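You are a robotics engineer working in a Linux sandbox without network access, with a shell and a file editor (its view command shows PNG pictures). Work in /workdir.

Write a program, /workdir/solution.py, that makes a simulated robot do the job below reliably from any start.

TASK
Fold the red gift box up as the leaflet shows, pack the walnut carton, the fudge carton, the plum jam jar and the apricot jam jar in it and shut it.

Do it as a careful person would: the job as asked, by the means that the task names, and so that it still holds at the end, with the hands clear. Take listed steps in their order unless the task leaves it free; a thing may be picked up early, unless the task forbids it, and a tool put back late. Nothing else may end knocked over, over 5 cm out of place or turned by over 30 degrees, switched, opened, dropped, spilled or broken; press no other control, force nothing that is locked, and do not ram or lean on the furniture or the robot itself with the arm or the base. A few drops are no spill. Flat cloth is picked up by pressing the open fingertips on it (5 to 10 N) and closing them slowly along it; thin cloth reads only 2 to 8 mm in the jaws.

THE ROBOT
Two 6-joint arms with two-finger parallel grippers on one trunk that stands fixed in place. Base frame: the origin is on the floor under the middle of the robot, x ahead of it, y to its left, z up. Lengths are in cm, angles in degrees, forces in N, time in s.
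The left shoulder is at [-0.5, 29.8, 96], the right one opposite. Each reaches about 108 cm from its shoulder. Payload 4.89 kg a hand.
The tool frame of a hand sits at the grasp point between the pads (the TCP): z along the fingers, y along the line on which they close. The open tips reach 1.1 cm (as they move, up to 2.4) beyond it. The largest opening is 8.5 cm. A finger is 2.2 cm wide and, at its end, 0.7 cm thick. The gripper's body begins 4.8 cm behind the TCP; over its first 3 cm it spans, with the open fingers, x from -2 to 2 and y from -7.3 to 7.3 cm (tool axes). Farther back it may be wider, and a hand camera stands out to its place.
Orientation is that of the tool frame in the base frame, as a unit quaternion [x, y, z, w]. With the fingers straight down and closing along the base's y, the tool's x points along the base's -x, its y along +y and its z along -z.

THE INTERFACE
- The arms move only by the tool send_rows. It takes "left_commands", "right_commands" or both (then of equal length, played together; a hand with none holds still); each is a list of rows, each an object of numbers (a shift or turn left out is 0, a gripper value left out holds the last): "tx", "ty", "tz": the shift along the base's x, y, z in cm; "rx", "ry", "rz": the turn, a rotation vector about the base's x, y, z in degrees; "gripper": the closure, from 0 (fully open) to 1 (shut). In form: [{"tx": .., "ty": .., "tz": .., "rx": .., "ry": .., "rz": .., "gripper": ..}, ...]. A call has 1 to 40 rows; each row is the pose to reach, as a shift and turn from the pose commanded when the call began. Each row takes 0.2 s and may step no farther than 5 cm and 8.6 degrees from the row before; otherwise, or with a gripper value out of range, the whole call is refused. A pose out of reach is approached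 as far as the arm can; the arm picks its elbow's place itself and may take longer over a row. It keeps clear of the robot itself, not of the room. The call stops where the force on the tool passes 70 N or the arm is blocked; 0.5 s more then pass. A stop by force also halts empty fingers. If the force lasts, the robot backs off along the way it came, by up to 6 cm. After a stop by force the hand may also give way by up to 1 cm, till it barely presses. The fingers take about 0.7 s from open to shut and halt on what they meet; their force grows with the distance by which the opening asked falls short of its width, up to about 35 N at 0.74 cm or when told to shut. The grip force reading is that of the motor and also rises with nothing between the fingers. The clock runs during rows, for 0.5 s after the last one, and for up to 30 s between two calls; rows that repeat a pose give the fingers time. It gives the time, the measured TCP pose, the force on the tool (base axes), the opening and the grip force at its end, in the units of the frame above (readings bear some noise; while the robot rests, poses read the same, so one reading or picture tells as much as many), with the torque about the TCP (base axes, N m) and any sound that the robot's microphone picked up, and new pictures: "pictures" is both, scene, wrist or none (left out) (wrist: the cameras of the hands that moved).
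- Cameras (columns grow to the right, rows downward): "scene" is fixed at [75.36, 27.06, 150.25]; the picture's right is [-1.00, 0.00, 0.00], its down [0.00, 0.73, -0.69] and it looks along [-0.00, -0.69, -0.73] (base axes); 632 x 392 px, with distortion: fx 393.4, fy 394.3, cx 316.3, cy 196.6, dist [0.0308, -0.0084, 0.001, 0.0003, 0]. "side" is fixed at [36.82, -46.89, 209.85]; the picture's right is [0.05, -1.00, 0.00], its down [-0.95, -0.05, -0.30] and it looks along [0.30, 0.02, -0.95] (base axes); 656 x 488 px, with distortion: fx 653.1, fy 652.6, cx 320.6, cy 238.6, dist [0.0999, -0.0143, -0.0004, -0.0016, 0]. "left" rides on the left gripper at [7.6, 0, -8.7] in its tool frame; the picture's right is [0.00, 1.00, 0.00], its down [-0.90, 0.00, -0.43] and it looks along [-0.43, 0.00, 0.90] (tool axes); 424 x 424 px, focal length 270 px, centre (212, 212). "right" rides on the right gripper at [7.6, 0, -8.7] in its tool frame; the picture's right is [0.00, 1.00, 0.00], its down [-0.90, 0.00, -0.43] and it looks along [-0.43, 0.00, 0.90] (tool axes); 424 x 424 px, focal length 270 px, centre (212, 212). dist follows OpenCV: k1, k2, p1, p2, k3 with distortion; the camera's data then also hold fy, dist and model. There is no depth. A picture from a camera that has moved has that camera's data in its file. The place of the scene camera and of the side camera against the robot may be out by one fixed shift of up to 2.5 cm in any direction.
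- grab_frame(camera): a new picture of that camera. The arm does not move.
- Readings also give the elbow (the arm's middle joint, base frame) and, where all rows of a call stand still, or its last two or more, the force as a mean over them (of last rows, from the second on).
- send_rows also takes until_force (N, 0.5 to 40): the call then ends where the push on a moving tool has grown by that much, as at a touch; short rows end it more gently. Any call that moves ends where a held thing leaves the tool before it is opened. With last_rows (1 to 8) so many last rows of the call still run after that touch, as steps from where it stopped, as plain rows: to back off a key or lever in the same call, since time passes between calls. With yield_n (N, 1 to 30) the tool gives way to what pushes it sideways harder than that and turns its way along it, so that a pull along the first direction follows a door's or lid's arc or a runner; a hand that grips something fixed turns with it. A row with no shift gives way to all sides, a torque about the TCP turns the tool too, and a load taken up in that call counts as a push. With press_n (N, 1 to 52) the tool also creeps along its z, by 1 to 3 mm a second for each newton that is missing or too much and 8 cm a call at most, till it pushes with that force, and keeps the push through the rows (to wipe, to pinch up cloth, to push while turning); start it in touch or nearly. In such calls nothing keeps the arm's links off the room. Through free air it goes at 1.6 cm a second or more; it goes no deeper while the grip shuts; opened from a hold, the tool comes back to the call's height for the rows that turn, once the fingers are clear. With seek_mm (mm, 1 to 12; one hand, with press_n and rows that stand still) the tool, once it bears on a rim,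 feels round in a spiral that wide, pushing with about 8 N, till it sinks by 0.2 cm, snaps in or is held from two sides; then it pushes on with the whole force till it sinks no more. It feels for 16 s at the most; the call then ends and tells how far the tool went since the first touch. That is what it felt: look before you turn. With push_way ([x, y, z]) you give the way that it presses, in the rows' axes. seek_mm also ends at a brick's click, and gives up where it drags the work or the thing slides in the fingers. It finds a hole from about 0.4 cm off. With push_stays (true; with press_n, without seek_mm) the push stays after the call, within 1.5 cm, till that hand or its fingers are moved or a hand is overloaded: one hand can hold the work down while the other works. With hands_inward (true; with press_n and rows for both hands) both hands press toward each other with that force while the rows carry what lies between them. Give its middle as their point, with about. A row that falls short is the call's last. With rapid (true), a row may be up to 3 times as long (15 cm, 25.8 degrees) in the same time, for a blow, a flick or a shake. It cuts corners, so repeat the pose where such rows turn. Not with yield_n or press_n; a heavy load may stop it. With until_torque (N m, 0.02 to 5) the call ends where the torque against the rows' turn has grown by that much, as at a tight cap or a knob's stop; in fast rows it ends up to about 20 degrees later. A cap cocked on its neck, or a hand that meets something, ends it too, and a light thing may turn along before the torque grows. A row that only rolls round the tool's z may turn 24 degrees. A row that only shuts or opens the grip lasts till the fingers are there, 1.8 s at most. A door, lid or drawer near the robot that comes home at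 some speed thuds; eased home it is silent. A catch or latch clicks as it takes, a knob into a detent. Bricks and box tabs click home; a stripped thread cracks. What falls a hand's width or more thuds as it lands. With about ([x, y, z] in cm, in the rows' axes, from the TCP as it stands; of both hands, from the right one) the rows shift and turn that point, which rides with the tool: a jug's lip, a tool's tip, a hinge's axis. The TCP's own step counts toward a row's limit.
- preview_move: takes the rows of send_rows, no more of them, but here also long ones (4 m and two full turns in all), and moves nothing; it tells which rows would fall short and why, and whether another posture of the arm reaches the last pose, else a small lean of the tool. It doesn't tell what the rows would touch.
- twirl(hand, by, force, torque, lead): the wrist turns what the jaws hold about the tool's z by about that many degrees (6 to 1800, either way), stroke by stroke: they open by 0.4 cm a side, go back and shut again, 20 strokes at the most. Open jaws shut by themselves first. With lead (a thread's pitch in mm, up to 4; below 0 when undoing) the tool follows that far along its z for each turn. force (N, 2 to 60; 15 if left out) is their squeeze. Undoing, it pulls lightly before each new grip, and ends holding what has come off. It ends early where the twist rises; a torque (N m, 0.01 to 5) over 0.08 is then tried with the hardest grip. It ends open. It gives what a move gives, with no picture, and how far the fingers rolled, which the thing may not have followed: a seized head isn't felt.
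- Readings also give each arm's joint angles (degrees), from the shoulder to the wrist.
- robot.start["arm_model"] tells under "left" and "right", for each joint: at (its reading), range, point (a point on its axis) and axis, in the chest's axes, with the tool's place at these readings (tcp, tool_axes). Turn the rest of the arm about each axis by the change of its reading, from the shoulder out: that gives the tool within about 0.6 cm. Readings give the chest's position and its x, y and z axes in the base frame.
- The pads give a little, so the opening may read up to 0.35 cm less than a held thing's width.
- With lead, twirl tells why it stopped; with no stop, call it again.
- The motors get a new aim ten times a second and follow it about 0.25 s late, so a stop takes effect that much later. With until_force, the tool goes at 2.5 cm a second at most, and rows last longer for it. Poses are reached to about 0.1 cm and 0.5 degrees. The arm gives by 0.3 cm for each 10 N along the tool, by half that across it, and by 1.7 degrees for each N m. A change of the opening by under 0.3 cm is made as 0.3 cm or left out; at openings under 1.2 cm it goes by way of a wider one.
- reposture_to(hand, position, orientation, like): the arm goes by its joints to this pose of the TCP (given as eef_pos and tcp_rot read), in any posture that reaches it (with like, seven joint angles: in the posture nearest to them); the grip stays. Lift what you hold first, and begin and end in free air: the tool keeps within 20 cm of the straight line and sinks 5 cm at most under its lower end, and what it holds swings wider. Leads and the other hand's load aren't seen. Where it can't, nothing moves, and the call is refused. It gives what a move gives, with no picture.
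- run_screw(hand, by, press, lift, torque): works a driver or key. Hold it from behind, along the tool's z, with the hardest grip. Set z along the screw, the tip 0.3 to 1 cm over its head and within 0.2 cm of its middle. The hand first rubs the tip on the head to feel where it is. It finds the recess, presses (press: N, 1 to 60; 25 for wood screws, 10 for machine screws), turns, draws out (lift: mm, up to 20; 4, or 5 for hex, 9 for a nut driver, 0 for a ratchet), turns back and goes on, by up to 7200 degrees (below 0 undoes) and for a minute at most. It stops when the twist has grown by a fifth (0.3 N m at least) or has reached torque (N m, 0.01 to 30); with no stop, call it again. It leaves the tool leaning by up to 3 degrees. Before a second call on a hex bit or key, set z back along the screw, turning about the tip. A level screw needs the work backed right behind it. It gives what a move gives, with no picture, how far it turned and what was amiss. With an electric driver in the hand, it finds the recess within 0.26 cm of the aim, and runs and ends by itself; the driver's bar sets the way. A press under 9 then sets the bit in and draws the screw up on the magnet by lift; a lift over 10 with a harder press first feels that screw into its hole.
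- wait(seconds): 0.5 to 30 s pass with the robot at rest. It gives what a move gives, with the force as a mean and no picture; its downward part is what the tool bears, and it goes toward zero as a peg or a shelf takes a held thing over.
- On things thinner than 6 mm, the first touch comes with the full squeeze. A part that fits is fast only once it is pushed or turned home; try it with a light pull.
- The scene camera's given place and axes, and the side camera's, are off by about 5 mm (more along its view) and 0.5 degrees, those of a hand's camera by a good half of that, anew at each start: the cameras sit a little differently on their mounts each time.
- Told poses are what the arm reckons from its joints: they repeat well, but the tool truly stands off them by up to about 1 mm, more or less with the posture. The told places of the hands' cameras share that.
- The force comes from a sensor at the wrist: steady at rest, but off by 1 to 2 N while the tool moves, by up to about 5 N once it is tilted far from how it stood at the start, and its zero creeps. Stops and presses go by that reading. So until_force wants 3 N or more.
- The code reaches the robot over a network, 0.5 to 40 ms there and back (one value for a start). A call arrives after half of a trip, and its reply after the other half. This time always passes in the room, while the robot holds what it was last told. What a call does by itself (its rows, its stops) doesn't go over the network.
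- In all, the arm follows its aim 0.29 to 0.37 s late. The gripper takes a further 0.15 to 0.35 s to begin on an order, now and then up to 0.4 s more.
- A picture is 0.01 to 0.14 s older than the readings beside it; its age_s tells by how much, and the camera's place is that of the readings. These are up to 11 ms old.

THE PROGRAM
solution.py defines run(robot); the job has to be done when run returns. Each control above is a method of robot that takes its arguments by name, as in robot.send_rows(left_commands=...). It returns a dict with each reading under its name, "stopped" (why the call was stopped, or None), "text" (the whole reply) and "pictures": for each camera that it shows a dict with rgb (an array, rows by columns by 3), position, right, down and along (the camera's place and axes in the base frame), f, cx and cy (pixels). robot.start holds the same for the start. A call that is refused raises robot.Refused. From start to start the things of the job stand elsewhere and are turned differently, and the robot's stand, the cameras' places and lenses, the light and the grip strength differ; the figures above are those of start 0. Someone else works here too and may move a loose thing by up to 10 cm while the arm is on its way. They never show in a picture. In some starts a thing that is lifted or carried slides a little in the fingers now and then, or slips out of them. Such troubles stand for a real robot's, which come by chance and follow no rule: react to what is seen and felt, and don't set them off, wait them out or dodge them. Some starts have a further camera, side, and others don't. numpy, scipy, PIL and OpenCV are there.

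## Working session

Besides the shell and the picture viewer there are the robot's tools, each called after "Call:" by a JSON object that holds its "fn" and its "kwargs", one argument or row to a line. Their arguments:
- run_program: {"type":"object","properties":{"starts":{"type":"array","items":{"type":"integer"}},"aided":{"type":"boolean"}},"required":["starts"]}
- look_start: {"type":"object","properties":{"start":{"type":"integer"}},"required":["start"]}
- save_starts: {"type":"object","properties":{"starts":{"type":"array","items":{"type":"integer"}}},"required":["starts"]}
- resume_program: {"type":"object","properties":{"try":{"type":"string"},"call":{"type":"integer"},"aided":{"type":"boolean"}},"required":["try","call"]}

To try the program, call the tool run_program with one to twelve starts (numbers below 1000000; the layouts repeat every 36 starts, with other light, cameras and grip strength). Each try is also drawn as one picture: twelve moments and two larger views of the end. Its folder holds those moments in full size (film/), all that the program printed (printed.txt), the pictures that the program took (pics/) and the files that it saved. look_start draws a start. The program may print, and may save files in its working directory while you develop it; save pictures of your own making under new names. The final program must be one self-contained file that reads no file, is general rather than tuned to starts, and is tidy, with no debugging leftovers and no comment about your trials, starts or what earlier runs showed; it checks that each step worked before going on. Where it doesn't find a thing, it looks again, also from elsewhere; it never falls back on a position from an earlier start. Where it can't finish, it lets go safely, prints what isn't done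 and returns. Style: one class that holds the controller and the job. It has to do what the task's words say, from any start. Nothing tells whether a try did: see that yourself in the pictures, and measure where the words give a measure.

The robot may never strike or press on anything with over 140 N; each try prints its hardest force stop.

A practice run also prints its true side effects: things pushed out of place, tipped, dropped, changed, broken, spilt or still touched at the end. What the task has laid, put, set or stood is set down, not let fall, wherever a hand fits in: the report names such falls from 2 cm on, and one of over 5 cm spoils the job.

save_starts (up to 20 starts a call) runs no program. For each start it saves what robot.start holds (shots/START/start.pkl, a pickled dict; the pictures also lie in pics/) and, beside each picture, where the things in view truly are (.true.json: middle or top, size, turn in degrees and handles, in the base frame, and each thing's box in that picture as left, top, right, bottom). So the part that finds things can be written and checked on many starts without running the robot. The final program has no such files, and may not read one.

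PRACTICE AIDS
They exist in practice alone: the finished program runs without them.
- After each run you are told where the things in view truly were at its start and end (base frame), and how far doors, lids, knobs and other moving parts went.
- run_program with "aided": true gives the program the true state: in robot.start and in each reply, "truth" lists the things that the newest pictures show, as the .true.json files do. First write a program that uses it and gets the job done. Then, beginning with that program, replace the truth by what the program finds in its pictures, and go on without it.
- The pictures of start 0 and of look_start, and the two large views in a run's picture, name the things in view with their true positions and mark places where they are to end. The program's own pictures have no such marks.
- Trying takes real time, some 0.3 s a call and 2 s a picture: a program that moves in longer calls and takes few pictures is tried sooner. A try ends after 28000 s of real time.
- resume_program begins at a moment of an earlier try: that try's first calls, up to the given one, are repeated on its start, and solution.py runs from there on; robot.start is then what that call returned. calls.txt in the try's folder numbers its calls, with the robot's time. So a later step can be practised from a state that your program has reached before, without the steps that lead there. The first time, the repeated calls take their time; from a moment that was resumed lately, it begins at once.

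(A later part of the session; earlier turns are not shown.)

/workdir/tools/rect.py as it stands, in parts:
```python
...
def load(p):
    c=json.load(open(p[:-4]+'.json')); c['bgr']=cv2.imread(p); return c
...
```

```bash
cd /workdir && cat dev/job.py
```

```text
R_,L_='right','left'
Z=V(0,0,1); TOP=74.0; TIP=2.42; TH=0.135
SIDE={'left':1,'right':-1}
def rot(axis,deg): return Rot.from_rotvec(unit(axis)*np.radians(deg)).as_matrix()
# name: (parent, hinge point (u,v), outward direction)
HINGE={'fw':(None,(-6.15,0),(-1,0)),'bw':(None,(6.15,0),(1,0)),'lid':('bw',(12.7,0),(1,0)),'tf':('lid',(24.7,0),(1,0))}
for _n,_s in (('l',1),('r',-1)):
    HINGE.update({_n+'fe':('fw',(0,9.5*_s),(0,_s)),_n+'be':('bw',(0,9.5*_s),(0,_s)),_n+'ow':(None,(0,9.8*_s),(0,_s)),
      _n+'wt':(_n+'ow',(0,16.43*_s),(0,_s)),_n+'iw':(_n+'wt',(0,17.12*_s),(0,_s)),_n+'lw':('lid',(0,8.7*_s),(0,_s))})
def panel(name,ang):
    if name is None: return np.eye(3),np.zeros(3)
    par,pt,out=HINGE[name]; M,t=panel(par,ang)
    Q=rot(np.cross(V(*out,0),Z),ang.get(name,0)); h=V(*pt,TH)
    return M@Q, t+M@(h-Q@h)
AB=lambda n:''.join(w[0] for w in n[13:].split()) if n[13:]!='lid' else 'lid'
class Job(Dev):
    def __init__(s,robot):
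        super().__init__(robot); s.ang={}
    def see(s,*cams,tag='',show=True):
        seen={}
        for c in cams or (('side',) if 'side' in s.r.start['pictures'] else ('scene',)):
            for t in s.shot(c).get('truth',[]): seen[t['name']]=t
        for n,t in seen.items():
            if n.startswith('red') and 'now' in t: s.ang[AB(n)]=t['now']
        b=seen.get('red gift box')
        if b: s.box()
        if show: print(' SEE',tag,f"#{s.n}",(b['centre'],b['yaw']+90,b['tilt']) if b else None,' '.join(f"{AB(n)}={t['now']:.0f}" for n,t in sorted(seen.items()) if 'now' in t and n.startswith('red') and abs(t['now'])>=1.5))
    def on(s,name,u,v,w=0.0,**ang):
        M,t=panel(name,{**s.ang,**ang}); return s.c+s.A@(M@V(u,v,TH+w)+t)
    def axes(s,name,**ang): return s.A@panel(name,{**s.ang,**ang})[0]
    def up(s,h,z,g=None):
        p=s.p[h].copy(); p[2]=max(p[2],z); s.mv(h,p,None,g,quiet=True)
    def over(s,h,p,R,g=None,z=90,**kw):
        a=s.p[h].copy(); a[2]=max(a[2],z); b=np.array(p,float); b[2]=max(b[2],z)
        s.path(h,[(a,None),(b,R,g),(p,R)],quiet=True,**kw)
        if np.linalg.norm(s.pos(h)-p)>0.4: print('  SHORT',h,p,s.pos(h),s.last[h+'_joint angles'],s.extra(s.last)); s.sync(h)
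    def away(s,h):
        sg=SIDE[h]; s.over(h,V(58,-20+sg*35,100),DOWN,z=95)
    def park(s,name,spot):
        t=s.T[name]; c=V(*t['centre'][:2],TOP); carton='carton' in name
        yaw=(t['yaw']+180)%180-90 if carton else 0
        tilt=np.interp(np.linalg.norm(c[:2]-V(6,-42)),[86,102],[0,35])
        R=rz(yaw)@ry(-tilt)@DOWN; p=c+Z*(2.9 if carton else 3.6)
        s.over(R_,p,R,0.1,z=84); s.grip(R_,1.0,quiet=True)
        q=V(*spot,p[2]+0.05); s.over(R_,q,rz(-yaw)@R,z=p[2]+5); s.grip(R_,0.2,quiet=True); s.up(R_,84)
    def hold(s,h,u,v,force=45,z=88,tilt=25,slim=False,g=0.5):
        sg=SIDE[h]; a=np.radians(tilt)
        if slim: R=s.A@rx(-tilt*sg)@DOWN; t=s.B(u,v,0.27)-TIP*R[:,2]+Z*0.47*np.sin(a); g=1.0
        else: R=s.A@rx(-tilt*sg)@rz(-90*sg)@DOWN; t=s.B(u,v,0.27)-2.24*R[:,2]+Z*1.1*np.sin(a)
        s.over(h,t+Z*0.4,R,g,z=z)
        s.path(h,[(None,None)]*7,press_n=force,push_way=[0,0,-1],push_stays=True,quiet=True)
    def unhold(s,h,z=86):
        s.up(h,s.p[h][2]+1.5); s.sync(h); s.up(h,z)
    def flick(s,h,u,v,out,r,end,wait=0,force=14,z=85):
        out=s.A@V(*out,0); R=frame(-Z,np.cross(-Z,out)); e=s.B(u,v,0)
        s.over(h,e+out*1.7+Z*TIP,R,1.0,z=z)
        s.path(h,[(None,None)]*8,press_n=force,push_way=[float(x) for x in -out],quiet=True)
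        p0=s.p[h].copy(); print('  flick edge',round((s.pos(h)-e)@out-1.1,2),s.F(h))
        def arc(a,c): q=r-c; return p0-out*(r-q*np.cos(np.radians(a)))+Z*q*np.sin(np.radians(a))
        pts=[arc(4,.06),arc(10,.15),arc(17,.25),arc(24,.3),arc(30,.3),arc(30,.3),arc(30,-.8),arc(12,-.8),arc(0,-.8)+Z*.1,arc(1,-.8),arc(1,.1),arc(1,.1),arc(8,.2),arc(16,.25),arc(24,.3),arc(32,.3)]
        if end<=60: pts+=[arc(end,.3)]
        else:
            q=r-1.2; a=np.radians(end); last=p0-out*(r-q*np.cos(a))+Z*q*np.sin(a)
            pts+=[pts[-1]+(last-pts[-1])*k/4 for k in (1,2,3,4)]
        s.path(h,[(p,None) for p in pts],quiet=True)
        if wait: s.r.wait(seconds=wait)
        s.see(tag='flick end'); s.path(h,[(s.p[h]+out*(1.5 if end<=60 else 4.5),None)],quiet=True); s.up(h,z); s.sync(h)
    def front_ear(s,h):
        sg=SIDE[h]; R=s.A@rz(-45*sg)@DOWN
        P=lambda u,v: s.B(u,v*sg,3.6+TIP)
        s.over(h,P(-12.5,13.5),R,1.0,z=86)
        s.path(h,[(P(-7,13.5),R),(P(-4.5,12.5),R),(P(-3.5,11),R),(P(-3.5,10.1),R)],step=1.5,quiet=True)
        s.r.wait(seconds=6); s.see(tag='ear end')
        s.path(h,[(P(-3.5,14),R)],quiet=True); s.up(h,86)
    def square_up(s,c):
        h=R_
        def pinch(a,v=-3.0):
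            M=s.axes('fw',fw=a); R=frame(M@V(1,0,0),-M@V(0,0,1))
            return s.on('fw',-10.0,v,fw=a)-TIP*R[:,2],R
        p,R=pinch(60)
        s.over(h,p-R[:,2]*4,R,0.5,z=86); s.mv(h,p,quiet=True); s.grip(h,1.0,quiet=True)
        s.path(h,[pinch(x) for x in (70,80,90)],quiet=True)
        s.c=V(*c,TOP); s.A=np.eye(3); p,R=pinch(90)
        s.mv(h,p,R,step=1.5,turn=3,quiet=True)
        s.path(h,[pinch(x) for x in (97,105)],quiet=True); s.r.wait(seconds=7)
        s.path(h,[pinch(x) for x in (90,80,70,60)],quiet=True); s.grip(h,0.6,quiet=True); s.mv(h,s.p[h]-s.R[h][:,2]*4,quiet=True); s.up(h,86)
    def back_wall(s):
        h=R_
        def pinch(a,e,lean):
            M=s.axes('rbe',bw=a,rbe=e); n=M[:,2]
            z=rot(n,lean)@M[:,1]; R=frame(z,n)
            return s.on('rbe',9.6,-13.0,bw=a,rbe=e)-1.4*R[:,2],R
        p,R=pinch(0,62,35)
        s.over(h,p-R[:,2]*4,R,0.55,z=86); s.mv(h,p,quiet=True); s.grip(h,1.0,quiet=True)
        s.path(h,[pinch(a,62+a*.3,35+a*.4) for a in (0,10,20,30,40,50,60,70,80,90,98,104)]); s.r.wait(seconds=7); s.see('side','scene',tag='back held')
        s.path(h,[pinch(a,e,35+104*.4) for a,e in ((90,85),(75,75),(60,62))],quiet=True)
        s.grip(h,0.6,quiet=True); s.mv(h,s.p[h]-s.R[h][:,2]*4,quiet=True); s.up(h,86)
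    def jaw(s,h,lean,Q,gap):
        """tool leaning forward, jaws along u; Q = lower front edge of the rear (or shut) finger"""
        a=np.radians(lean); z=V(np.sin(a),0,-np.cos(a)); e=V(np.cos(a),0,np.sin(a))
        R=s.A@frame(z,e*SIDE[h])
        t=np.array(Q,float)-(ext(gap)*z)+(0.47 if gap==0 else -gap/2)*e
        return s.B(*t),R
    def drag(s,h,a0,a1,gap,leans,r=6.55,v=([0,1],[10.7,10.7])):
        pts=[]
        for a in np.linspace(a0,a1,max(2,int((a1-a0)/8))):
            pts.append(s.jaw(h,np.interp(a,*leans),V(6.15+r*np.cos(np.radians(a)),np.interp(a,*v)*SIDE[h],TH+r*np.sin(np.radians(a))),gap))
        s.over(h,*pts[0],clo(gap),z=86)
        return s.path(h,pts[1:])
    def side_pose(s,h,elev,tip,gap):
        """tool in the v-w plane pointing inward and down; tip=(outward distance,height) of the jaws' middle"""
        sg=SIDE[h]; R=s.A@rx(-sg*(90-elev))@DOWN
        return s.B(0,sg*tip[0],tip[1])-ext(gap)*R[:,2],R,clo(gap)
    def raise_side(s,h):
        D=lambda a:V(np.cos(np.radians(a)),np.sin(np.radians(a)))
        def cage(al,gap,extra=22,d=3.0):
            tip=V(9.8,TH)+6.63*D(al)+0.69*D(al+5)+d*D(al+extra)
            return s.side_pose(h,al+extra,tip,gap)
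        low=lambda x,w: s.side_pose(h,45,V(x,w)+2.15*D(135),4.3)
        s.over(h,*low(24.0,0.55),z=86)
        s.path(h,[low(22.0,0.55),low(21.2,1.5),cage(23,4.3),cage(23,1.3),cage(23,1.3),cage(23,1.3)],step=1.5,quiet=True); s.see(tag='caged')
        def lead(a):
            tip=V(9.8,TH)+6.63*D(a)+0.69*D(a+7)+3*D(a+24)+0.6*D(a+100)
            return s.side_pose(h,np.interp(a,[23,100],[45,100]),tip,1.3)
        s.path(h,[lead(a) for a in (30,40,50,60,70,80,90,99)]); s.r.wait(seconds=9); s.see('side','scene',tag='outer held')
        s.path(h,[lead(a) for a in (85,72,60)]+[lead(60)[:2]+(clo(3),)],quiet=True)
        s.mv(h,s.p[h]-s.R[h][:,2]*5,quiet=True); s.up(h,92)
    def front_pinch(s,a,v):
        M=s.axes('fw',fw=a); R=frame(M@V(1,0,0),-M@V(0,0,1))
        return s.on('fw',-10.0,v,fw=a)-TIP*R[:,2],R
    def erect(s,gap=7.0,end=115):
        p,R=s.front_pinch(57,-5.5)
        s.over(R_,p-R[:,2]*4,R,0.5,z=92); s.mv(R_,p,quiet=True); s.grip(R_,1.0,quiet=True)
        s.path(R_,[s.front_pinch(x,-5.5) for x in (65,73,81,88)]); s.see('side','scene',tag='front up')
        s.drag(L_,45,end,gap,([60,110],[0,0]),v=([65,105],[10.8,9.5])); s.see('side','scene',tag='dragged')
        s.path(L_,[(None,None)]*7,press_n=20,push_way=[0,0,-1],push_stays=True); s.see('side','scene',tag='pressed')
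        s.grip(R_,0.7,quiet=True); s.up(R_,92); s.see('side','scene',tag='released')
    def tuck(s,h):
        sg=SIDE[h]; P=lambda v: s.jaw(h,0,V(1.3,v*sg,3.8),3.5)
        s.over(h,*P(14.0),clo(3.5),z=92); s.path(h,[P(10.2),P(10.2),P(10.2)],step=1,quiet=True); s.see('side','scene',tag='tucked')
        s.path(h,[P(11.2)],quiet=True); s.up(h,92); s.see('side','scene',tag='after tuck')
    def book(s,h,al,be,ga,d=4.0):
        D=lambda a:V(np.cos(np.radians(a)),np.sin(np.radians(a)))
        de=al+be+ga; H1=V(9.8,TH)
        U=H1+6.63*D(al)+0.69*D(al+be)+d*D(de)+TH*D(de-90); W=H1+5.2*D(al)+TH*D(al-90)
        e=np.degrees(np.arctan2(*(U-W)[::-1]))%360-90; gap=np.linalg.norm(U-W)
        if e<25: e=25; gap=5.3
        if e>90: e=90; gap=(W-U)[0]
        return s.side_pose(h,e,U-gap/2*D(e+90),gap)
    def roll(s,h,lean=35):
        B=lambda *a: s.book(h,*a)
        p,R,g=B(30,3,18); s.over(h,p+s.A@V(0,SIDE[h]*4,0),R,g,z=92)
        s.path(h,[B(*a) for a in [(30,3,18,4),(50,5,20,4.5),(65,15,28,5.2),(72,22,34,5.5),(78,30,40,5.6),(84,35,48,5.6),(88,40,55,5.6),(90,47,61,5.6),(91,54,68,5.6),(91,61,75,5.6),(91,68,82,5.5),(91,74,90,5.3),(91,78,96,5.0)]],step=1,turn=5,quiet=True); s.see('side',tag='rolled')
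        R=s.A@ry(-lean)@DOWN; p=s.B(1.5,9.47*SIDE[h],3.4)-TIP*R[:,2]
        s.path(h,[(p,R,None),(p,R,1.0),(p,R,1.0)],quiet=True); s.see('side',tag='squeezed')
        s.path(h,[(None,None)]*14,press_n=50,push_way=[0,0,-1]); print('tip w',(s.pos(h)+TIP*R[:,2])[2]-74); s.see('side','scene',tag='pressed')
    def seat(s,h,side,force=25):
        sg=SIDE[side]; R=s.A@rz(90*SIDE[h]*-1)@DOWN; R=s.jaw(h,0,V(0,0,0),5.5)[1]
        p=s.B(0,9.3*sg,7.2+ext(5.5)+0.3)
        s.over(h,p,R,clo(5.5),z=90)
        s.path(h,[(None,None)]*8,press_n=force,push_way=[0,0,-1],push_stays=True)
    def clamp(s,h,side,lean=28,force=45):
        sg=SIDE[side]; R=s.A@ry(-lean)@DOWN
        p=s.B(1.5,9.47*sg,3.2)-TIP*R[:,2]
        return p,R
    def pack(s,name,u,v,lean=20):
        t=s.T[name]; c=V(*t['centre'][:2],TOP); carton='carton' in name; h=R_
        yaw=(t['yaw']+180)%180-90 if carton else 0
        R=rz(yaw)@ry(-lean)@DOWN; tipw=0.9 if carton else 3.0
        p=c+Z*tipw-2.24*R[:,2]
        s.over(h,p,R,0.1,z=86); s.grip(h,1.0,quiet=True); print(name,'gap',s.last['right_finger_gap'])
        R=s.A@ry(-lean)@DOWN; q=s.B(u,v,tipw+0.27)-2.24*R[:,2]
        s.up(h,88); s.path(h,[(s.B(-2,-24,14),R),(V(q[0],q[1],88),R),(q+Z*1.0,R)],quiet=True)
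        s.path(h,[(q-Z*0.4,R)],until_force=4,step=0.4); 
        s.grip(h,clo(5.3),quiet=True); s.up(h,84)
        if carton:
            sg=np.sign(v); P=lambda v,w: s.B(u,v*sg,w)-TIP*R[:,2]
            s.path(h,[(P(-1.2,6),R,1.0),(P(-1.2,6),R,1.0),(P(-1.2,1.3),R),(P(2.45,1.3),R),(P(1.5,1.3),R)],step=1.5)
        s.up(h,88); s.path(h,[(s.B(-2,-24,14),R)],quiet=True)
        s.see('side','scene',tag=name); t=s.T[name]; print(s.A.T@(V(*t['centre'])-s.c),t['yaw'],t['tilt'])
    def wing_pose(s,h,a,lid=0,back=0,skew=33):
        sg=SIDE[h]; n=h[0]+'lw'; A={'bw':90,'lid':lid,n:a}; M=s.axes(n,**A)
        R=frame(-M@V(np.cos(np.radians(skew)),sg*np.sin(np.radians(skew)),0),M[:,2]*-sg)
        return s.on(n,20.0,12.2*sg,**A)-R[:,2]*(TIP+back),R
    def wings(s):
        H=(L_,R_)
        for h in H: s.over(h,*s.wing_pose(h,0,0,5),0.5,z=100)
        s.go({h:[s.wing_pose(h,0)] for h in H},quiet=True); s.go({h:[(None,None,1.0)] for h in H})
        s.go({h:[s.wing_pose(h,a) for a in range(0,97,8)] for h in H}); s.see('side','scene',tag='wings')
        s.go({h:[s.wing_pose(h,96,a) for a in range(0,49,4)] for h in H},until_force=15); s.see('side','scene',tag='lid'); s.r.wait(seconds=7)
        s.go({h:[(None,None,0.8)] for h in H},quiet=True)
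        s.go({h:[s.wing_pose(h,96,48,4),(s.wing_pose(h,96,48,9)[0]+s.A@V(0,SIDE[h]*6,0),None)] for h in H}); s.see('side','scene',tag='wings free')
    def anchor(s,tilt=20):
        R=s.A@rx(-tilt)@rz(-90)@DOWN
        p=s.B(-3.5,10.4,7.1)-TIP*R[:,2]
        s.over(L_,s.B(-6,16,16),R,1.0,z=90); s.mv(L_,p+Z*2,quiet=True); s.mv(L_,p,quiet=True)
        s.path(L_,[(None,None)]*8,press_n=30,push_way=[0,0,-1],push_stays=True)
    def crease_tuck(s):
        h=R_
        def P(a,sink=0):
            lean=a*0.24; R=s.A@ry(-lean)@DOWN
            return s.on('tf',30.7,-3,bw=90,lid=0,tf=a)-(TIP-sink)*R[:,2],R
        p,R=P(0); s.over(h,p+Z*1.0,R,1.0,z=p[2]+2)
        s.path(h,[(p-Z*0.6,R)],until_force=3,step=.4); print('top',s.pos(h)-p)
        s.path(h,[P(8,.25),P(16,.25),P(24,.2),P(32,.1)],step=.6); s.see('side','scene',tag='tuck begun')
        s.path(h,[P(a) for a in range(40,105,8)]); s.see('side','scene',tag='tuck held'); s.r.wait(seconds=7)
        s.path(h,[P(a) for a in (90,75,60)]+[P(60,-4)],quiet=True); s.see('side','scene',tag='tuck free')
    def vee(s,th,ph,a=2.5,b=4.0,lean=None,gap=None):
        D=lambda x:V(-np.sin(np.radians(x)),np.cos(np.radians(x)))
        S=V(6.15,6.685)+12*D(th); U=S-a*D(th)+TH*D(th-90); W=S+b*D(th+ph)+TH*D(th+ph-90)
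        if lean is None: lean=np.degrees(np.arctan2(*(U-W)[::-1])); gap=np.linalg.norm(U-W)
        e=V(np.cos(np.radians(lean)),np.sin(np.radians(lean))); m=U-gap/2*e
        R=s.A@frame(V(e[1],0,-e[0]),-V(e[0],0,e[1]))
        return s.B(m[0],-3,m[1])-ext(gap)*R[:,2],R,clo(gap)
    def shut(s):
        h=R_; Vv=s.vee
        p,R,g=Vv(25,60,2.0,lean=0,gap=8.4); s.over(h,p,R,g,z=100)
        if s.path(h,[Vv(t,60,2.0,lean=0,gap=8.4) for t in (30,40,50)],until_force=12)['stopped']: return
        s.see('side','scene',tag='50')
        s.path(h,[Vv(*x) for x in ((50,55),(51,65),(52,75),(53,85),(54,95),(55,102),(56,108))],turn=4,until_force=20); s.see('side','scene',tag='folded')
        s.path(h,[Vv(*x) for x in ((60,108),(64,108,2.5,3.6),(68,106,2.5,3.0))],turn=3,until_force=15); s.see('side','scene',tag='entered')
        s.path(h,[Vv(t,90,2.5,lean=20,gap=g) for t,g in ((68,6),(68,7),(75,7),(82,7),(89,7))],turn=4,until_force=20); s.see('side','scene',tag='shut')
        s.r.wait(seconds=8); s.up(h,90); s.see('side','scene',tag='free')
```

```bash
cd /workdir && cat dev/e18.py tools/mk.sh tools/mont.py tools/rect.py tools/kin.py tools/sn.sh; ls runs runs/035_start3 runs/035_start3/pics; cat dev/e11.py dev/e12.py dev/e13.py dev/e14.py dev/e16.py dev/e17.py
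```

```text
def run(robot):
    d=Job(robot)
    d.over(L_,V(55,25,104),DOWN,z=100)
    def view(cam,target,yaw):
        al=unit(V(*target)-V(*cam)); right=rz(yaw)@V(0,1,0); right=unit(right-al*(right@al)); down=np.cross(al,right)
        C=np.column_stack([V(0,1,0),V(-0.902,0,-0.431),V(-0.431,0,0.902)])
        R=np.column_stack([right,down,al])@C.T
        d.mv(R_,V(*cam)-R@V(7.6,0,-8.7),R,0.0); d.shot(R_)
    view((66,-50,116),(86,-52,74),0)
    view((68,-42,116),(80,-15,74),75)
    view((66,-18,114),(92,-12,74),0)
    view((78,-24,116),(80,-42,74),-75)
    view((72,-32,112),(90,-32,74),0)
#!/bin/bash
cd /workdir; cat dev/lib.py dev/job.py "$@" > solution.py; python3 -m py_compile solution.py
import sys, cv2, numpy as np
def mont(files, out, cols, w=None, labels=None):
    ims=[cv2.imread(f) if isinstance(f,str) else f for f in files]
    if w: ims=[cv2.resize(i,(w,int(i.shape[0]*w/i.shape[1])),interpolation=cv2.INTER_AREA if w<i.shape[1] else cv2.INTER_CUBIC) for i in ims]
    H=max(i.shape[0] for i in ims); W=max(i.shape[1] for i in ims)
    rows=(len(ims)+cols-1)//cols
    M=np.zeros((rows*H,cols*W,3),np.uint8)
    for k,i in enumerate(ims):
        r,c=divmod(k,cols); M[r*H:r*H+i.shape[0],c*W:c*W+i.shape[1]]=i
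        l=labels[k] if labels else (files[k][-28:] if isinstance(files[k],str) else str(k))
        cv2.putText(M,l,(c*W+3,r*H+14),0,0.45,(0,255,255),1)
    cv2.imwrite(out,M)
if __name__=='__main__':
    mont(sys.argv[4:],sys.argv[1],int(sys.argv[2]),int(sys.argv[3]))
import sys, json, cv2, numpy as np
def load(p):
    c=json.load(open(p[:-4]+'.json')); c['bgr']=cv2.imread(p); return c
def proj(c,P):
    d=P-np.array(c['position']); x=d@np.array(c['right']); y=d@np.array(c['down']); z=d@np.array(c['along'])
    x=x/z;y=y/z
    if 'dist' in c:
        k1,k2,p1,p2,k3=c['dist']; r=x*x+y*y; k=1+k1*r+k2*r*r+k3*r**3
        x,y=x*k+2*p1*x*y+p2*(r+2*x*x), y*k+p1*(r+2*y*y)+2*p2*x*y
    return np.stack([c['f']*x+c['cx'],c.get('fy',c['f'])*y+c['cy']],-1)
def rect(c,cx,cy,yaw,u0,u1,v0,v1,ppc,z=74.25):
    u=u1-(np.arange(int((u1-u0)*ppc))+.5)/ppc; v=v1-(np.arange(int((v1-v0)*ppc))+.5)/ppc
    U,Vv=np.meshgrid(u,v,indexing='ij'); a=np.radians(yaw)
    P=np.stack([cx+U*np.cos(a)-Vv*np.sin(a),cy+U*np.sin(a)+Vv*np.cos(a),0*U+z],-1)
    q=proj(c,P).astype(np.float32)-0.5
    im=cv2.remap(c['bgr'],q[...,0],q[...,1],cv2.INTER_CUBIC)
    for k in range(int(np.ceil(u0)),int(u1)+1):
        y=int((u1-k)*ppc); cv2.line(im,(0,y),(8,y),(255,255,0),1)
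        if k%2==0: cv2.putText(im,str(k),(10,y+4),0,0.4,(255,0,0),1)
        for j in range(int(np.ceil(v0)),int(v1)+1):
            x=int((v1-j)*ppc); cv2.circle(im,(x,y),1 if (k%5 or j%5) else 2,(255,255,0) ,-1)
    for k in range(int(np.ceil(v0)),int(v1)+1):
        x=int((v1-k)*ppc)
        if k%2==0: cv2.putText(im,str(k),(x-6,14),0,0.4,(255,0,0),1)
    return im
if __name__=='__main__':
    a=rect(load('runs/003_start0/pics/009_right.png'),74.72,-34.08,7.2,-14,14,4,26,36)
    b=rect(load('runs/003_start0/pics/002_right.png'),74.72,-34.08,7.2,4,32,-4,18,36)
    cv2.imwrite('view/a.png',np.hstack([a,b]))
import numpy as np, pickle
from scipy.spatial.transform import Rotation as Rot
M=pickle.load(open('/workdir/shots/0/start.pkl','rb'))['arm_model']
IDX=[0,1,3,4,5,6]
def fk(h,q,pts=False):
    m=M[h]; R=np.eye(3); t=np.array([0,0,95.98]); P=[];A=[]
    for k,i in enumerate(IDX):
        a=np.array(m['axis'][i]);a/=np.linalg.norm(a);p=np.array(m['point'][i])
        P.append(R@p+t);A.append(R@a)
        r=Rot.from_rotvec(a*np.radians(q[k]-m['at'][i])).as_matrix()
        t=t+R@(p-r@p);R=R@r
    tcp=R@np.array(m['tcp'])+t; T=R@np.array(m['tool_axes']).T
    return (tcp,T,np.array(P),np.array(A)) if pts else (tcp,T)
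def home(h): return np.array([M[h]['at'][i] for i in IDX])
def ik(h,p,R,q=None,it=80):
    q=home(h) if q is None else np.array(q,float)
    lo,hi=np.array([M[h]['range'][i] for i in IDX]).T
    for _ in range(it):
        t,T,P,A=fk(h,q,True)
        e=np.r_[p-t,20*Rot.from_matrix(R@T.T).as_rotvec()]
        if np.linalg.norm(e)<0.02: break
        J=np.vstack([np.cross(A,t-P).T,20*A.T])
        dq=np.degrees(J.T@np.linalg.solve(J@J.T+1.0*np.eye(6),e))
        dq*=min(1,12/np.abs(dq).max())
        q=np.clip(q+dq,lo,hi)
    return q,np.linalg.norm(e)
if __name__=='__main__':
    import sys; sys.path.insert(0,'/workdir/dev'); from lib import *
    for h in ('left','right'):
      for nm,R in [('down',DOWN),('t30',None),('t45',None),('t60',None)]:
        out=[]
        for x in (62,68,75,82,90,100):
            lim=None
            ys=np.arange(10,-70,-2) if h=='left' else np.arange(-50,40,2)
            q=None
            for y in ys:
                b=V(6,42 if h=='left' else -42); d=V(x,y)-b; az=np.degrees(np.arctan2(d[1],d[0]))
                RR=DOWN if nm=='down' else rz(az)@ry(-float(nm[1:]))@DOWN
                q,e=ik(h,V(x,y,76),RR,q)
                if e>0.1 or q[2]<15: break
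                lim=y
            out.append((x,None if lim is None else int(lim)))
        print(h,nm,out)
#!/bin/bash
# montage of the snaps of the newest (or given) run
cd /workdir; r=${3:-$(ls -d runs/* | tail -1)}; python3 tools/mont.py view/a.png ${1:-4} ${2:-424} $(find $r -name 's[0-9][0-9]_*.png' | sort)
runs:
003_start0
004_start0
005_start0
006_start0
007_start0
008_start0
009_start0
010_start0
011_start0
012_start0
013_start0
014_start0
015_start0
016_start0
017_start0
018_start0
019_start0
020_start0
021_start0
022_start0
023_start0
024_start0
025_start0
026_start0
027_start0
028_start0
029_start0
030_start0
031_start0
032_start0
033_start0
034_start0
035_start19
035_start27
035_start3
035_start44
035_start52
035_start85

runs/035_start3:
calls.txt
film
film.png
pics
printed.txt
solution.py

runs/035_start3/pics:
000_left.json
000_left.png
000_right.json
000_right.png
000_scene.json
000_scene.png
000_side.json
000_side.png
003_right.json
003_right.png
006_right.json
006_right.png
008_right.json
008_right.png
011_right.json
011_right.png
013_right.json
013_right.png
def run(robot):
    d=Job(robot); d.see()
    d.hold(L_,3,3.5,tilt=45); d.flick(R_,-12.7,3.5,(-1,0),6.55,102,1); d.unhold(L_); d.away(L_); d.see(tag='front')
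    d.square_up((68,-23)); d.see(tag='moved')
    d.hold(R_,0,-3.5); d.flick(L_,0,23.45,(0,1),6.33,45); d.unhold(R_,78)
    d.hold(R_,8.6,-3.5,z=78); d.flick(L_,8.6,15.15,(0,1),5.65,102,6); d.unhold(R_,78)
    d.hold(R_,1,-3.5,z=78); d.front_ear(L_); d.unhold(R_); d.over(R_,V(68,-48,88),DOWN); d.see(tag='left done')
    d.hold(L_,1,3.5); d.flick(R_,0,-23.45,(0,-1),6.33,45); d.front_ear(R_); d.unhold(L_,78)
    d.hold(L_,8.6,2.5,z=83,tilt=35); d.flick(R_,8.6,-15.15,(0,-1),5.65,102,6); d.unhold(L_,83); d.see(tag='right done')
    d.hold(L_,-3,3.5,z=83,slim=True); d.back_wall(); d.see('side','scene',tag='back done')
def run(robot):
    d=Job(robot); d.see('side','scene')
    d.hold(L_,-1.5,2,z=84,g=0.9,force=40)
    d.drag(R_,8,112,0,([60,110],[0,20])); robot.wait(seconds=8); d.see('side','scene',tag='back held')
    d.mv(R_,d.p[R_]+V(-1,-1,4),quiet=True); d.see('side','scene',tag='back done')
    d.raise_side(R_); d.see('side','scene',tag='right outer')
    d.unhold(L_,90); d.over(L_,V(66,0,92),DOWN)
    d.hold(R_,-1,-3,z=94,g=0.9,force=40,tilt=12)
    d.raise_side(L_); d.unhold(R_,94); d.see('side','scene',tag='left outer')
    d.erect()
def run(robot):
    d=Job(robot); d.see('side','scene')
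    d.erect(end=116); d.roll(R_)
def run(robot):
    d=Job(robot); d.see('side','scene',show=False)
    d.roll(R_)
def run(robot):
    d=Job(robot); d.see('side','scene',show=False)
    d.roll(R_)
    d.unhold(L_,92); d.see('side','scene',tag='L released')
    d.roll(L_)
    d.grip(L_,0.75); d.up(L_,92); d.away(L_); d.see('side','scene',tag='both')
    d.grip(R_,0.75)
    h=R_
    for lean in (35,45):
        d.up(h,86)
        R=d.A@ry(-lean)@DOWN; p=d.B(1.5,-9.47,4.4)-TIP*R[:,2]
        d.over(h,p,R,z=86)
        d.path(h,[(None,None)]*14,press_n=20,push_way=[0,0,-1]); print('tip w',(d.pos(h)+TIP*R[:,2])[2]-74); d.see('side','scene',tag='probe')
    d.up(R_,92)
    d.aim(R_,V(52,-40,104),d.B(0,0,5)); d.snap(R_,'r')
def run(robot):
    d=Job(robot); d.up(R_,104); d.see('side','scene')
    d.crease_tuck(); d.wings(); d.anchor(); d.shut(); d.unhold(L_,92); d.away(L_)
    d.aim(R_,V(52,-40,104),d.B(0,0,5)); d.snap(R_,'r')
```

```bash
cd /workdir && python3 tools/mont.py view/a.png 5 380 runs/035_start{3,19,27}/pics/0{03,06,08,11,13}_right.png 2>&1; ls runs/035_start*/pics | grep right.png | tr '\n' ' '; nproc; free -g; python3 -c "import cv2,scipy,numpy;print(cv2.__version__,scipy.__version__,numpy.__version__)"
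```

```text
[ WARN:0@0.051] global loadsave.cpp:275 findDecoder imread_('runs/035_start19/pics/003_right.png'): can't open/read file: check file path/integrity
[ WARN:0@0.058] global loadsave.cpp:275 findDecoder imread_('runs/035_start19/pics/008_right.png'): can't open/read file: check file path/integrity
[ WARN:0@0.064] global loadsave.cpp:275 findDecoder imread_('runs/035_start19/pics/013_right.png'): can't open/read file: check file path/integrity
[ WARN:0@0.064] global loadsave.cpp:275 findDecoder imread_('runs/035_start27/pics/003_right.png'): can't open/read file: check file path/integrity
[ WARN:0@0.071] global loadsave.cpp:275 findDecoder imread_('runs/035_start27/pics/008_right.png'): can't open/read file: check file path/integrity
[ WARN:0@0.078] global loadsave.cpp:275 findDecoder imread_('runs/035_start27/pics/013_right.png'): can't open/read file: check file path/integrity
Traceback (most recent call last):
  File "/workdir/tools/mont.py", line 14, in <module>
    mont(sys.argv[4:],sys.argv[1],int(sys.argv[2]),int(sys.argv[3]))
    ~~~~^^^^^^^^^^^^^^^^^^^^^^^^^^^^^^^^^^^^^^^^^^^^^^^^^^^^^^^^^^^^
  File "/workdir/tools/mont.py", line 4, in mont
    if w: ims=[cv2.resize(i,(w,int(i.shape[0]*w/i.shape[1])),interpolation=cv2.INTER_AREA if w<i.shape[1] else cv2.INTER_CUBIC) for i in ims]
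                                   ^^^^^^^
AttributeError: 'NoneType' object has no attribute 'shape'
000_right.png 004_right.png 006_right.png 009_right.png 011_right.png 014_right.png 000_right.png 004_right.png 006_right.png 009_right.png 011_right.png 014_right.png 000_right.png 003_right.png 006_right.png 008_right.png 011_right.png 013_right.png 000_right.png 003_right.png 006_right.png 008_right.png 011_right.png 013_right.png 000_right.png 003_right.png 006_right.png 008_right.png 011_right.png 013_right.png 000_right.png 003_right.png 006_right.png 008_right.png 011_right.png 013_right.png 2
               total        used        free      shared  buff/cache   available
Mem:               3           0           3           0           0           3
Swap:              0           0           0
4.12.0 1.16.1 2.3.5
```

```bash
cd /workdir && python3 tools/mont.py view/a.png 5 380 $(for s in 3 19 27; do ls runs/035_start$s/pics/*_right.png | tail -5; done)
```

```text
(no output)
```

View /workdir/view/a.png

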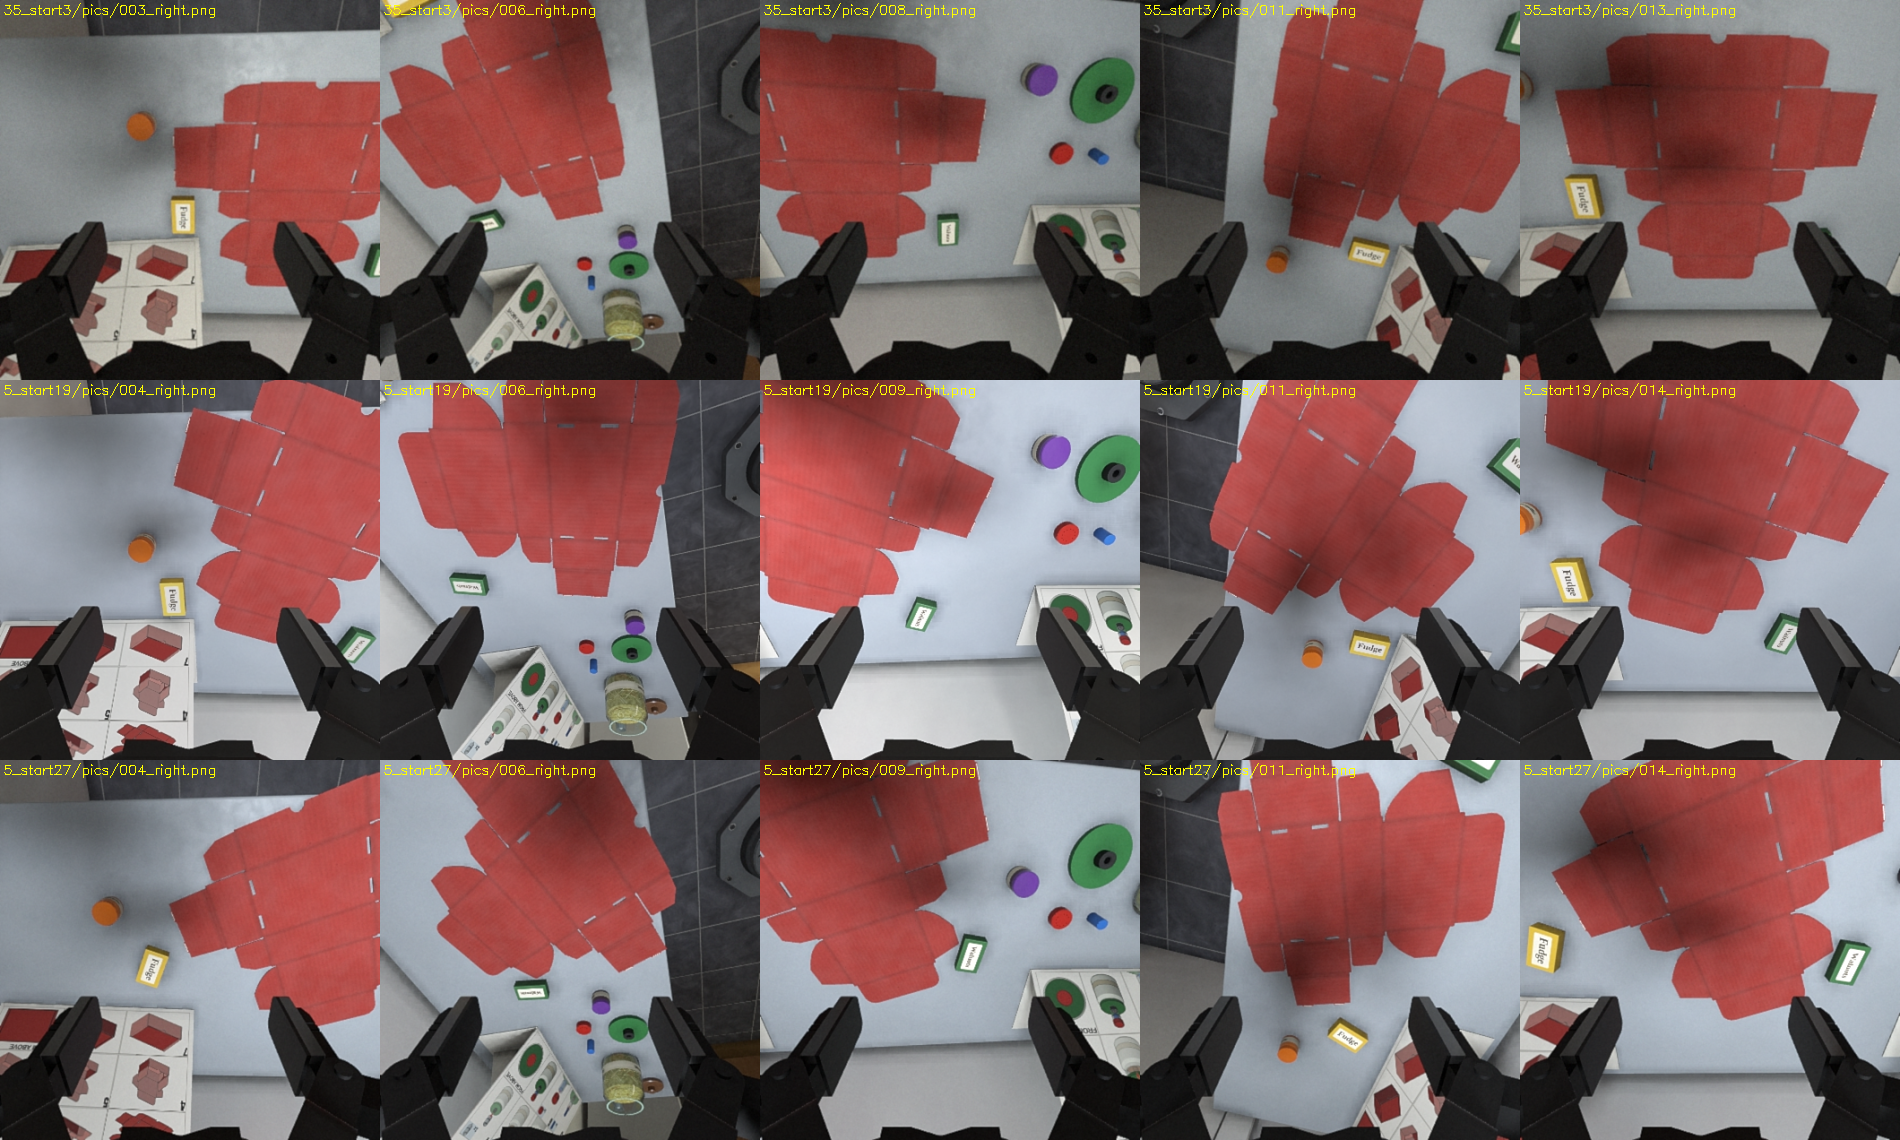

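```bash
cd /workdir && python3 - <<'E'
import pickle,numpy as np
from scipy.spatial.transform import Rotation as Rot
np.set_printoptions(suppress=True,precision=3,linewidth=200)
for s in range(36):
    o=pickle.load(open(f'shots/{s}/start.pkl','rb'))
    out=[]
    for h in ('right','left'):
        c=o['pictures'][h]; R=Rot.from_quat(o[h+'_tcp_rot']).as_matrix(); p=np.array(o[h+'_eef_pos'])
        out.append(f"{c['rgb'].shape[:2]} f={c['f']:.0f} {c['cx']:.0f} {c['cy']:.0f} {R.T@(np.array(c['position'])-p)} {R.T@np.array(c['along'])} {'dist' in c}")
    print(s,out[0],out[1][:18], list(o['pictures']), np.array(o['chest position']) if 'chest position' in o else '')
print(o.keys())
E
```

```text
0 (424, 424) f=270 212 212 [ 7.573 -0.005 -8.655] [-0.43  -0.     0.903] False (424, 424) f=270 2 ['scene', 'right', 'left', 'side'] [ 0.01 -0.01 95.98]
1 (424, 424) f=270 212 212 [ 7.61 -0.04 -8.68] [-0.429  0.     0.903] False (424, 424) f=270 2 ['scene', 'right', 'left', 'side'] [ 0.03 -0.   96.  ]
2 (424, 424) f=270 212 212 [ 7.59 -0.03 -8.65] [-0.429 -0.     0.903] False (424, 424) f=270 2 ['scene', 'right', 'left', 'side'] [ 0.    0.   95.99]
3 (424, 424) f=270 212 212 [ 7.68 -0.02 -8.63] [-0.43  -0.     0.903] False (424, 424) f=270 2 ['scene', 'right', 'left', 'side'] [ 0.01  0.   96.  ]
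4 (424, 424) f=270 212 212 [ 7.65 -0.05 -8.63] [-0.429  0.001  0.903] False (424, 424) f=270 2 ['scene', 'right', 'left', 'side'] [-0.   -0.02 96.02]
5 (424, 424) f=270 212 212 [ 7.59 -0.01 -8.65] [-0.43  -0.001  0.903] False (424, 424) f=270 2 ['scene', 'right', 'left', 'side'] [ 0.01  0.   96.01]
6 (424, 424) f=270 212 212 [ 7.647  0.037 -8.665] [-0.431 -0.001  0.902] False (424, 424) f=270 2 ['scene', 'right', 'left', 'side'] [-0.01 -0.01 95.99]
7 (424, 424) f=270 212 212 [ 7.673 -0.015 -8.665] [-0.429  0.002  0.903] False (424, 424) f=270 2 ['scene', 'right', 'left', 'side'] [ 0.01 -0.   95.99]
8 (424, 424) f=270 212 212 [ 7.58  0.02 -8.64] [-0.431  0.001  0.902] False (424, 424) f=270 2 ['scene', 'right', 'left', 'side'] [-0.02 -0.01 95.99]
9 (424, 424) f=270 212 212 [ 7.627 -0.053 -8.625] [-0.431 -0.     0.902] False (424, 424) f=270 2 ['scene', 'right', 'left', 'side'] [-0.    0.01 96.01]
10 (424, 424) f=270 212 212 [ 7.66  0.05 -8.63] [-0.431 -0.003  0.902] False (424, 424) f=270 2 ['scene', 'right', 'left', 'side'] [-0.01 -0.   95.99]
11 (424, 424) f=270 212 212 [ 7.64 -0.02 -8.65] [-0.431 -0.001  0.902] False (424, 424) f=270 2 ['scene', 'right', 'left', 'side'] [ 0.02 -0.01 95.99]
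12 (424, 424) f=270 212 212 [ 7.67   0.033 -8.61 ] [-0.43   0.     0.903] False (424, 424) f=270 2 ['scene', 'right', 'left', 'side'] [-0.02  0.   95.99]
13 (424, 424) f=270 212 212 [ 7.67   0.033 -8.65 ] [-0.43   0.002  0.903] False (424, 424) f=270 2 ['scene', 'right', 'left', 'side'] [-0.   -0.   96.02]
14 (424, 424) f=270 212 212 [ 7.667  0.03  -8.635] [-0.431  0.     0.903] False (424, 424) f=270 2 ['scene', 'right', 'left', 'side'] [-0.01  0.02 96.  ]
15 (424, 424) f=270 212 212 [ 7.617 -0.053 -8.625] [-0.431 -0.     0.903] False (424, 424) f=270 2 ['scene', 'right', 'left', 'side'] [-0.01 -0.04 96.01]
16 (424, 424) f=270 212 212 [ 7.643 -0.03  -8.655] [-0.431  0.001  0.902] False (424, 424) f=270 2 ['scene', 'right', 'left', 'side'] [ 0.01 -0.01 95.99]
17 (424, 424) f=270 212 212 [ 7.62 -0.05 -8.63] [-0.43   0.     0.903] False (424, 424) f=270 2 ['scene', 'right', 'left', 'side'] [-0.01  0.   96.  ]
18 (424, 424) f=270 212 212 [ 7.677  0.015 -8.645] [-0.431  0.     0.903] False (424, 424) f=270 2 ['scene', 'right', 'left', 'side'] [-0.   -0.   96.02]
19 (424, 424) f=270 212 212 [ 7.677  0.007 -8.645] [-0.432 -0.002  0.902] False (424, 424) f=270 2 ['scene', 'right', 'left', 'side'] [-0.01 -0.01 96.  ]
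20 (424, 424) f=270 212 212 [ 7.63   0.005 -8.66 ] [-0.43   0.002  0.903] False (424, 424) f=270 2 ['scene', 'right', 'left', 'side'] [ 0.    0.   96.02]
21 (424, 424) f=270 212 212 [ 7.59  0.06 -8.63] [-0.428 -0.001  0.903] False (424, 424) f=270 2 ['scene', 'right', 'left', 'side'] [-0.01  0.   96.01]
22 (424, 424) f=270 212 212 [ 7.65  -0.025 -8.64 ] [-0.43   0.001  0.903] False (424, 424) f=270 2 ['scene', 'right', 'left', 'side'] [ 0.01 -0.   95.98]
23 (424, 424) f=270 212 212 [ 7.603  0.    -8.645] [-0.43   0.001  0.903] False (424, 424) f=270 2 ['scene', 'right', 'left', 'side'] [-0.01 -0.02 95.97]
24 (424, 424) f=270 212 212 [ 7.607 -0.01  -8.665] [-0.431 -0.     0.902] False (424, 424) f=270 2 ['scene', 'right', 'left', 'side'] [-0.02  0.01 96.  ]
25 (424, 424) f=270 212 212 [ 7.593  0.05  -8.665] [-0.429 -0.001  0.903] False (424, 424) f=270 2 ['scene', 'right', 'left', 'side'] [-0.01 -0.01 96.  ]
26 (424, 424) f=270 212 212 [ 7.663  0.04  -8.655] [-0.429  0.001  0.903] False (424, 424) f=270 2 ['scene', 'right', 'left', 'side'] [ 0.02  0.01 95.98]
27 (424, 424) f=270 212 212 [ 7.66  0.02 -8.64] [-0.429  0.001  0.903] False (424, 424) f=270 2 ['scene', 'right', 'left', 'side'] [ 0.01  0.   96.  ]
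28 (424, 424) f=270 212 212 [ 7.657 -0.055 -8.645] [-0.431  0.001  0.903] False (424, 424) f=270 2 ['scene', 'right', 'left', 'side'] [-0.02 -0.   96.  ]
29 (424, 424) f=270 212 212 [ 7.63  -0.045 -8.65 ] [-0.43   0.     0.903] False (424, 424) f=270 2 ['scene', 'right', 'left', 'side'] [-0. -0. 96.]
30 (424, 424) f=270 212 212 [ 7.58  0.01 -8.61] [-0.433  0.     0.902] False (424, 424) f=270 2 ['scene', 'right', 'left', 'side'] [-0.    0.01 96.  ]
31 (424, 424) f=270 212 212 [ 7.643  0.04  -8.645] [-0.43   0.     0.903] False (424, 424) f=270 2 ['scene', 'right', 'left', 'side'] [ 0.    0.02 95.99]
32 (424, 424) f=270 212 212 [ 7.61  0.04 -8.64] [-0.43   0.001  0.903] False (424, 424) f=270 2 ['scene', 'right', 'left', 'side'] [-0.    0.01 95.99]
33 (424, 424) f=270 212 212 [ 7.617  0.02  -8.655] [-0.432  0.001  0.902] False (424, 424) f=270 2 ['scene', 'right', 'left', 'side'] [-0.    0.   95.99]
34 (424, 424) f=270 212 212 [ 7.61  0.04 -8.66] [-0.431 -0.001  0.902] False (424, 424) f=270 2 ['scene', 'right', 'left', 'side'] [ 0.01 -0.01 95.99]
35 (424, 424) f=270 212 212 [ 7.65  0.04 -8.63] [-0.43  -0.001  0.903] False (424, 424) f=270 2 ['scene', 'right', 'left', 'side'] [ 0.   -0.01 96.  ]
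dict_keys(['stopped', 'text', 'time', 'left_eef_pos', 'left_tcp_rot', 'left_contact_force', 'left_moment', 'left_finger_gap', 'left_grasp_force', 'left_joint angles', 'left_elbow', 'right_eef_pos', 'right_tcp_rot', 'right_contact_force', 'right_moment', 'right_finger_gap', 'right_grasp_force', 'right_joint angles', 'right_elbow', 'chest position', 'chest axes', 'pictures', 'arm_model'])
```

```bash
cd /workdir && for r in runs/035*; do stat -c '%y %n' $r/pics/000_left.png $r/film.png; done; ls runs/0{17,19,22,31,32,34}_start0/pics/*right.png runs/0{17,19,22,31,32,34}_start0/s*.png 2>/dev/null; python3 - <<'E'
import json,glob
for s in (0,5,17):
    t=json.load(open(glob.glob(f'/workdir/shots/{s}/pics/*side.true.json')[0]))['things']
    for x in t:
        if s==0 or x['name']=='red gift box': print({k:v for k,v in x.items() if k not in('box',)})
E
```

```text
1970-01-01 00:00:00.000000000 +0000 runs/035_start19/pics/000_left.png
1970-01-01 00:00:00.000000000 +0000 runs/035_start19/film.png
1970-01-01 00:00:00.000000000 +0000 runs/035_start27/pics/000_left.png
1970-01-01 00:00:00.000000000 +0000 runs/035_start27/film.png
1970-01-01 00:00:00.000000000 +0000 runs/035_start3/pics/000_left.png
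1970-01-01 00:00:00.000000000 +0000 runs/035_start3/film.png
1970-01-01 00:00:00.000000000 +0000 runs/035_start44/pics/000_left.png
1970-01-01 00:00:00.000000000 +0000 runs/035_start44/film.png
1970-01-01 00:00:00.000000000 +0000 runs/035_start52/pics/000_left.png
1970-01-01 00:00:00.000000000 +0000 runs/035_start52/film.png
1970-01-01 00:00:00.000000000 +0000 runs/035_start85/pics/000_left.png
1970-01-01 00:00:00.000000000 +0000 runs/035_start85/film.png
runs/031_start0/pics/257_right.png
runs/031_start0/s01_r.png
runs/032_start0/pics/308_right.png
runs/032_start0/s01_r.png
runs/034_start0/pics/314_right.png
runs/034_start0/pics/370_right.png
runs/034_start0/s01_r.png
{'name': 'red gift box', 'centre': [74.7, -34.1, 74.1], 'size': [19.6, 12.3, 0.3], 'yaw': -83.0, 'tilt': 0, 'foot_top_z': [74.0, 74.3]}
{'name': 'walnut carton', 'centre': [88.1, -9.5, 75.1], 'size': [4.5, 7.5, 2.2], 'yaw': -63.0, 'tilt': 0, 'foot_top_z': [74.0, 76.2]}
{'name': 'red gift box inside', 'top': [75.1, -34.0, 74.3], 'size': [15.2, 9.6], 'yaw': -83.0}
{'name': 'fudge carton', 'centre': [88.9, -53.5, 75.1], 'size': [4.5, 7.5, 2.2], 'yaw': -94.0, 'tilt': 0, 'foot_top_z': [74.0, 76.2]}
{'name': 'plum jam jar', 'centre': [70.1, -4.7, 76.0], 'size': [4.2, 4.2, 4.1], 'yaw': -65.0, 'tilt': 0, 'foot_top_z': [74.0, 78.1]}
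{'name': 'apricot jam jar', 'centre': [82.2, -64.0, 76.0], 'size': [4.2, 4.2, 4.1], 'yaw': -72.0, 'tilt': 0, 'foot_top_z': [74.0, 78.1]}
{'name': 'jar lid', 'centre': [72.5, 12.0, 75.3], 'size': [10.2, 10.2, 2.7], 'yaw': 0.0, 'tilt': 0, 'foot_top_z': [74.0, 76.7]}
{'name': 'red gift box right front ear', 'centre': [67.0, -47.4, 74.1], 'handles': [[67.7, -49.6, 74.1]], 'moves': 'turns', 'axis': [-0.99, -0.13, 0.0], 'pivot': [66.5, -44.7, 74.1], 'now': -0.0, 'shut_open': [90.0, 0.0]}
{'name': 'red gift box left inner wall', 'centre': [72.0, -13.9, 74.1], 'handles': [[71.7, -11.4, 74.1]], 'moves': 'turns', 'axis': [0.99, 0.13, 0.0], 'pivot': [72.4, -17.1, 74.1], 'now': 0.0, 'shut_open': [90.0, 0.0]}
{'name': 'red gift box left wall top', 'centre': [72.5, -17.4, 74.1], 'moves': 'turns', 'axis': [0.99, 0.13, 0.0], 'pivot': [72.5, -17.8, 74.1], 'now': 0.0, 'shut_open': [90.0, 0.0]}
{'name': 'red gift box left front ear', 'centre': [63.8, -23.1, 74.1], 'handles': [[63.9, -20.9, 74.1]], 'moves': 'turns', 'axis': [0.99, 0.13, 0.0], 'pivot': [64.0, -25.9, 74.1], 'now': -0.0, 'shut_open': [90.0, 0.0]}
{'name': 'red gift box front wall', 'centre': [65.3, -35.3, 74.1], 'moves': 'turns', 'axis': [-0.13, 0.99, 0.0], 'pivot': [68.6, -34.9, 74.1], 'now': 0.0, 'shut_open': [90.0, 0.0]}
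{'name': 'red gift box right wall top', 'centre': [76.9, -50.7, 74.1], 'moves': 'turns', 'axis': [-0.99, -0.13, 0.0], 'pivot': [76.8, -50.4, 74.1], 'now': 0.0, 'shut_open': [90.0, 0.0]}
{'name': 'red gift box right outer wall', 'centre': [76.4, -47.1, 74.1], 'moves': 'turns', 'axis': [-0.99, -0.13, 0.0], 'pivot': [76.0, -43.8, 74.1], 'now': 0.0, 'shut_open': [90.0, 0.0]}
{'name': 'red gift box right inner wall', 'centre': [77.3, -54.3, 74.1], 'handles': [[77.7, -56.7, 74.1]], 'moves': 'turns', 'axis': [-0.99, -0.13, 0.0], 'pivot': [76.9, -51.0, 74.1], 'now': 0.0, 'shut_open': [90.0, 0.0]}
{'name': 'red gift box left outer wall', 'centre': [73.0, -21.0, 74.1], 'moves': 'turns', 'axis': [0.99, 0.13, 0.0], 'pivot': [73.4, -24.3, 74.1], 'now': 0.0, 'shut_open': [90.0, 0.0]}
{'name': 'red gift box', 'centre': [78.5, -32.7, 74.1], 'size': [19.6, 12.3, 0.3], 'yaw': -84.0, 'tilt': 0, 'foot_top_z': [74.0, 74.3]}
{'name': 'red gift box', 'centre': [74.4, -32.1, 74.1], 'size': [19.6, 12.3, 0.3], 'yaw': -80.0, 'tilt': 0, 'foot_top_z': [74.0, 74.3]}
```

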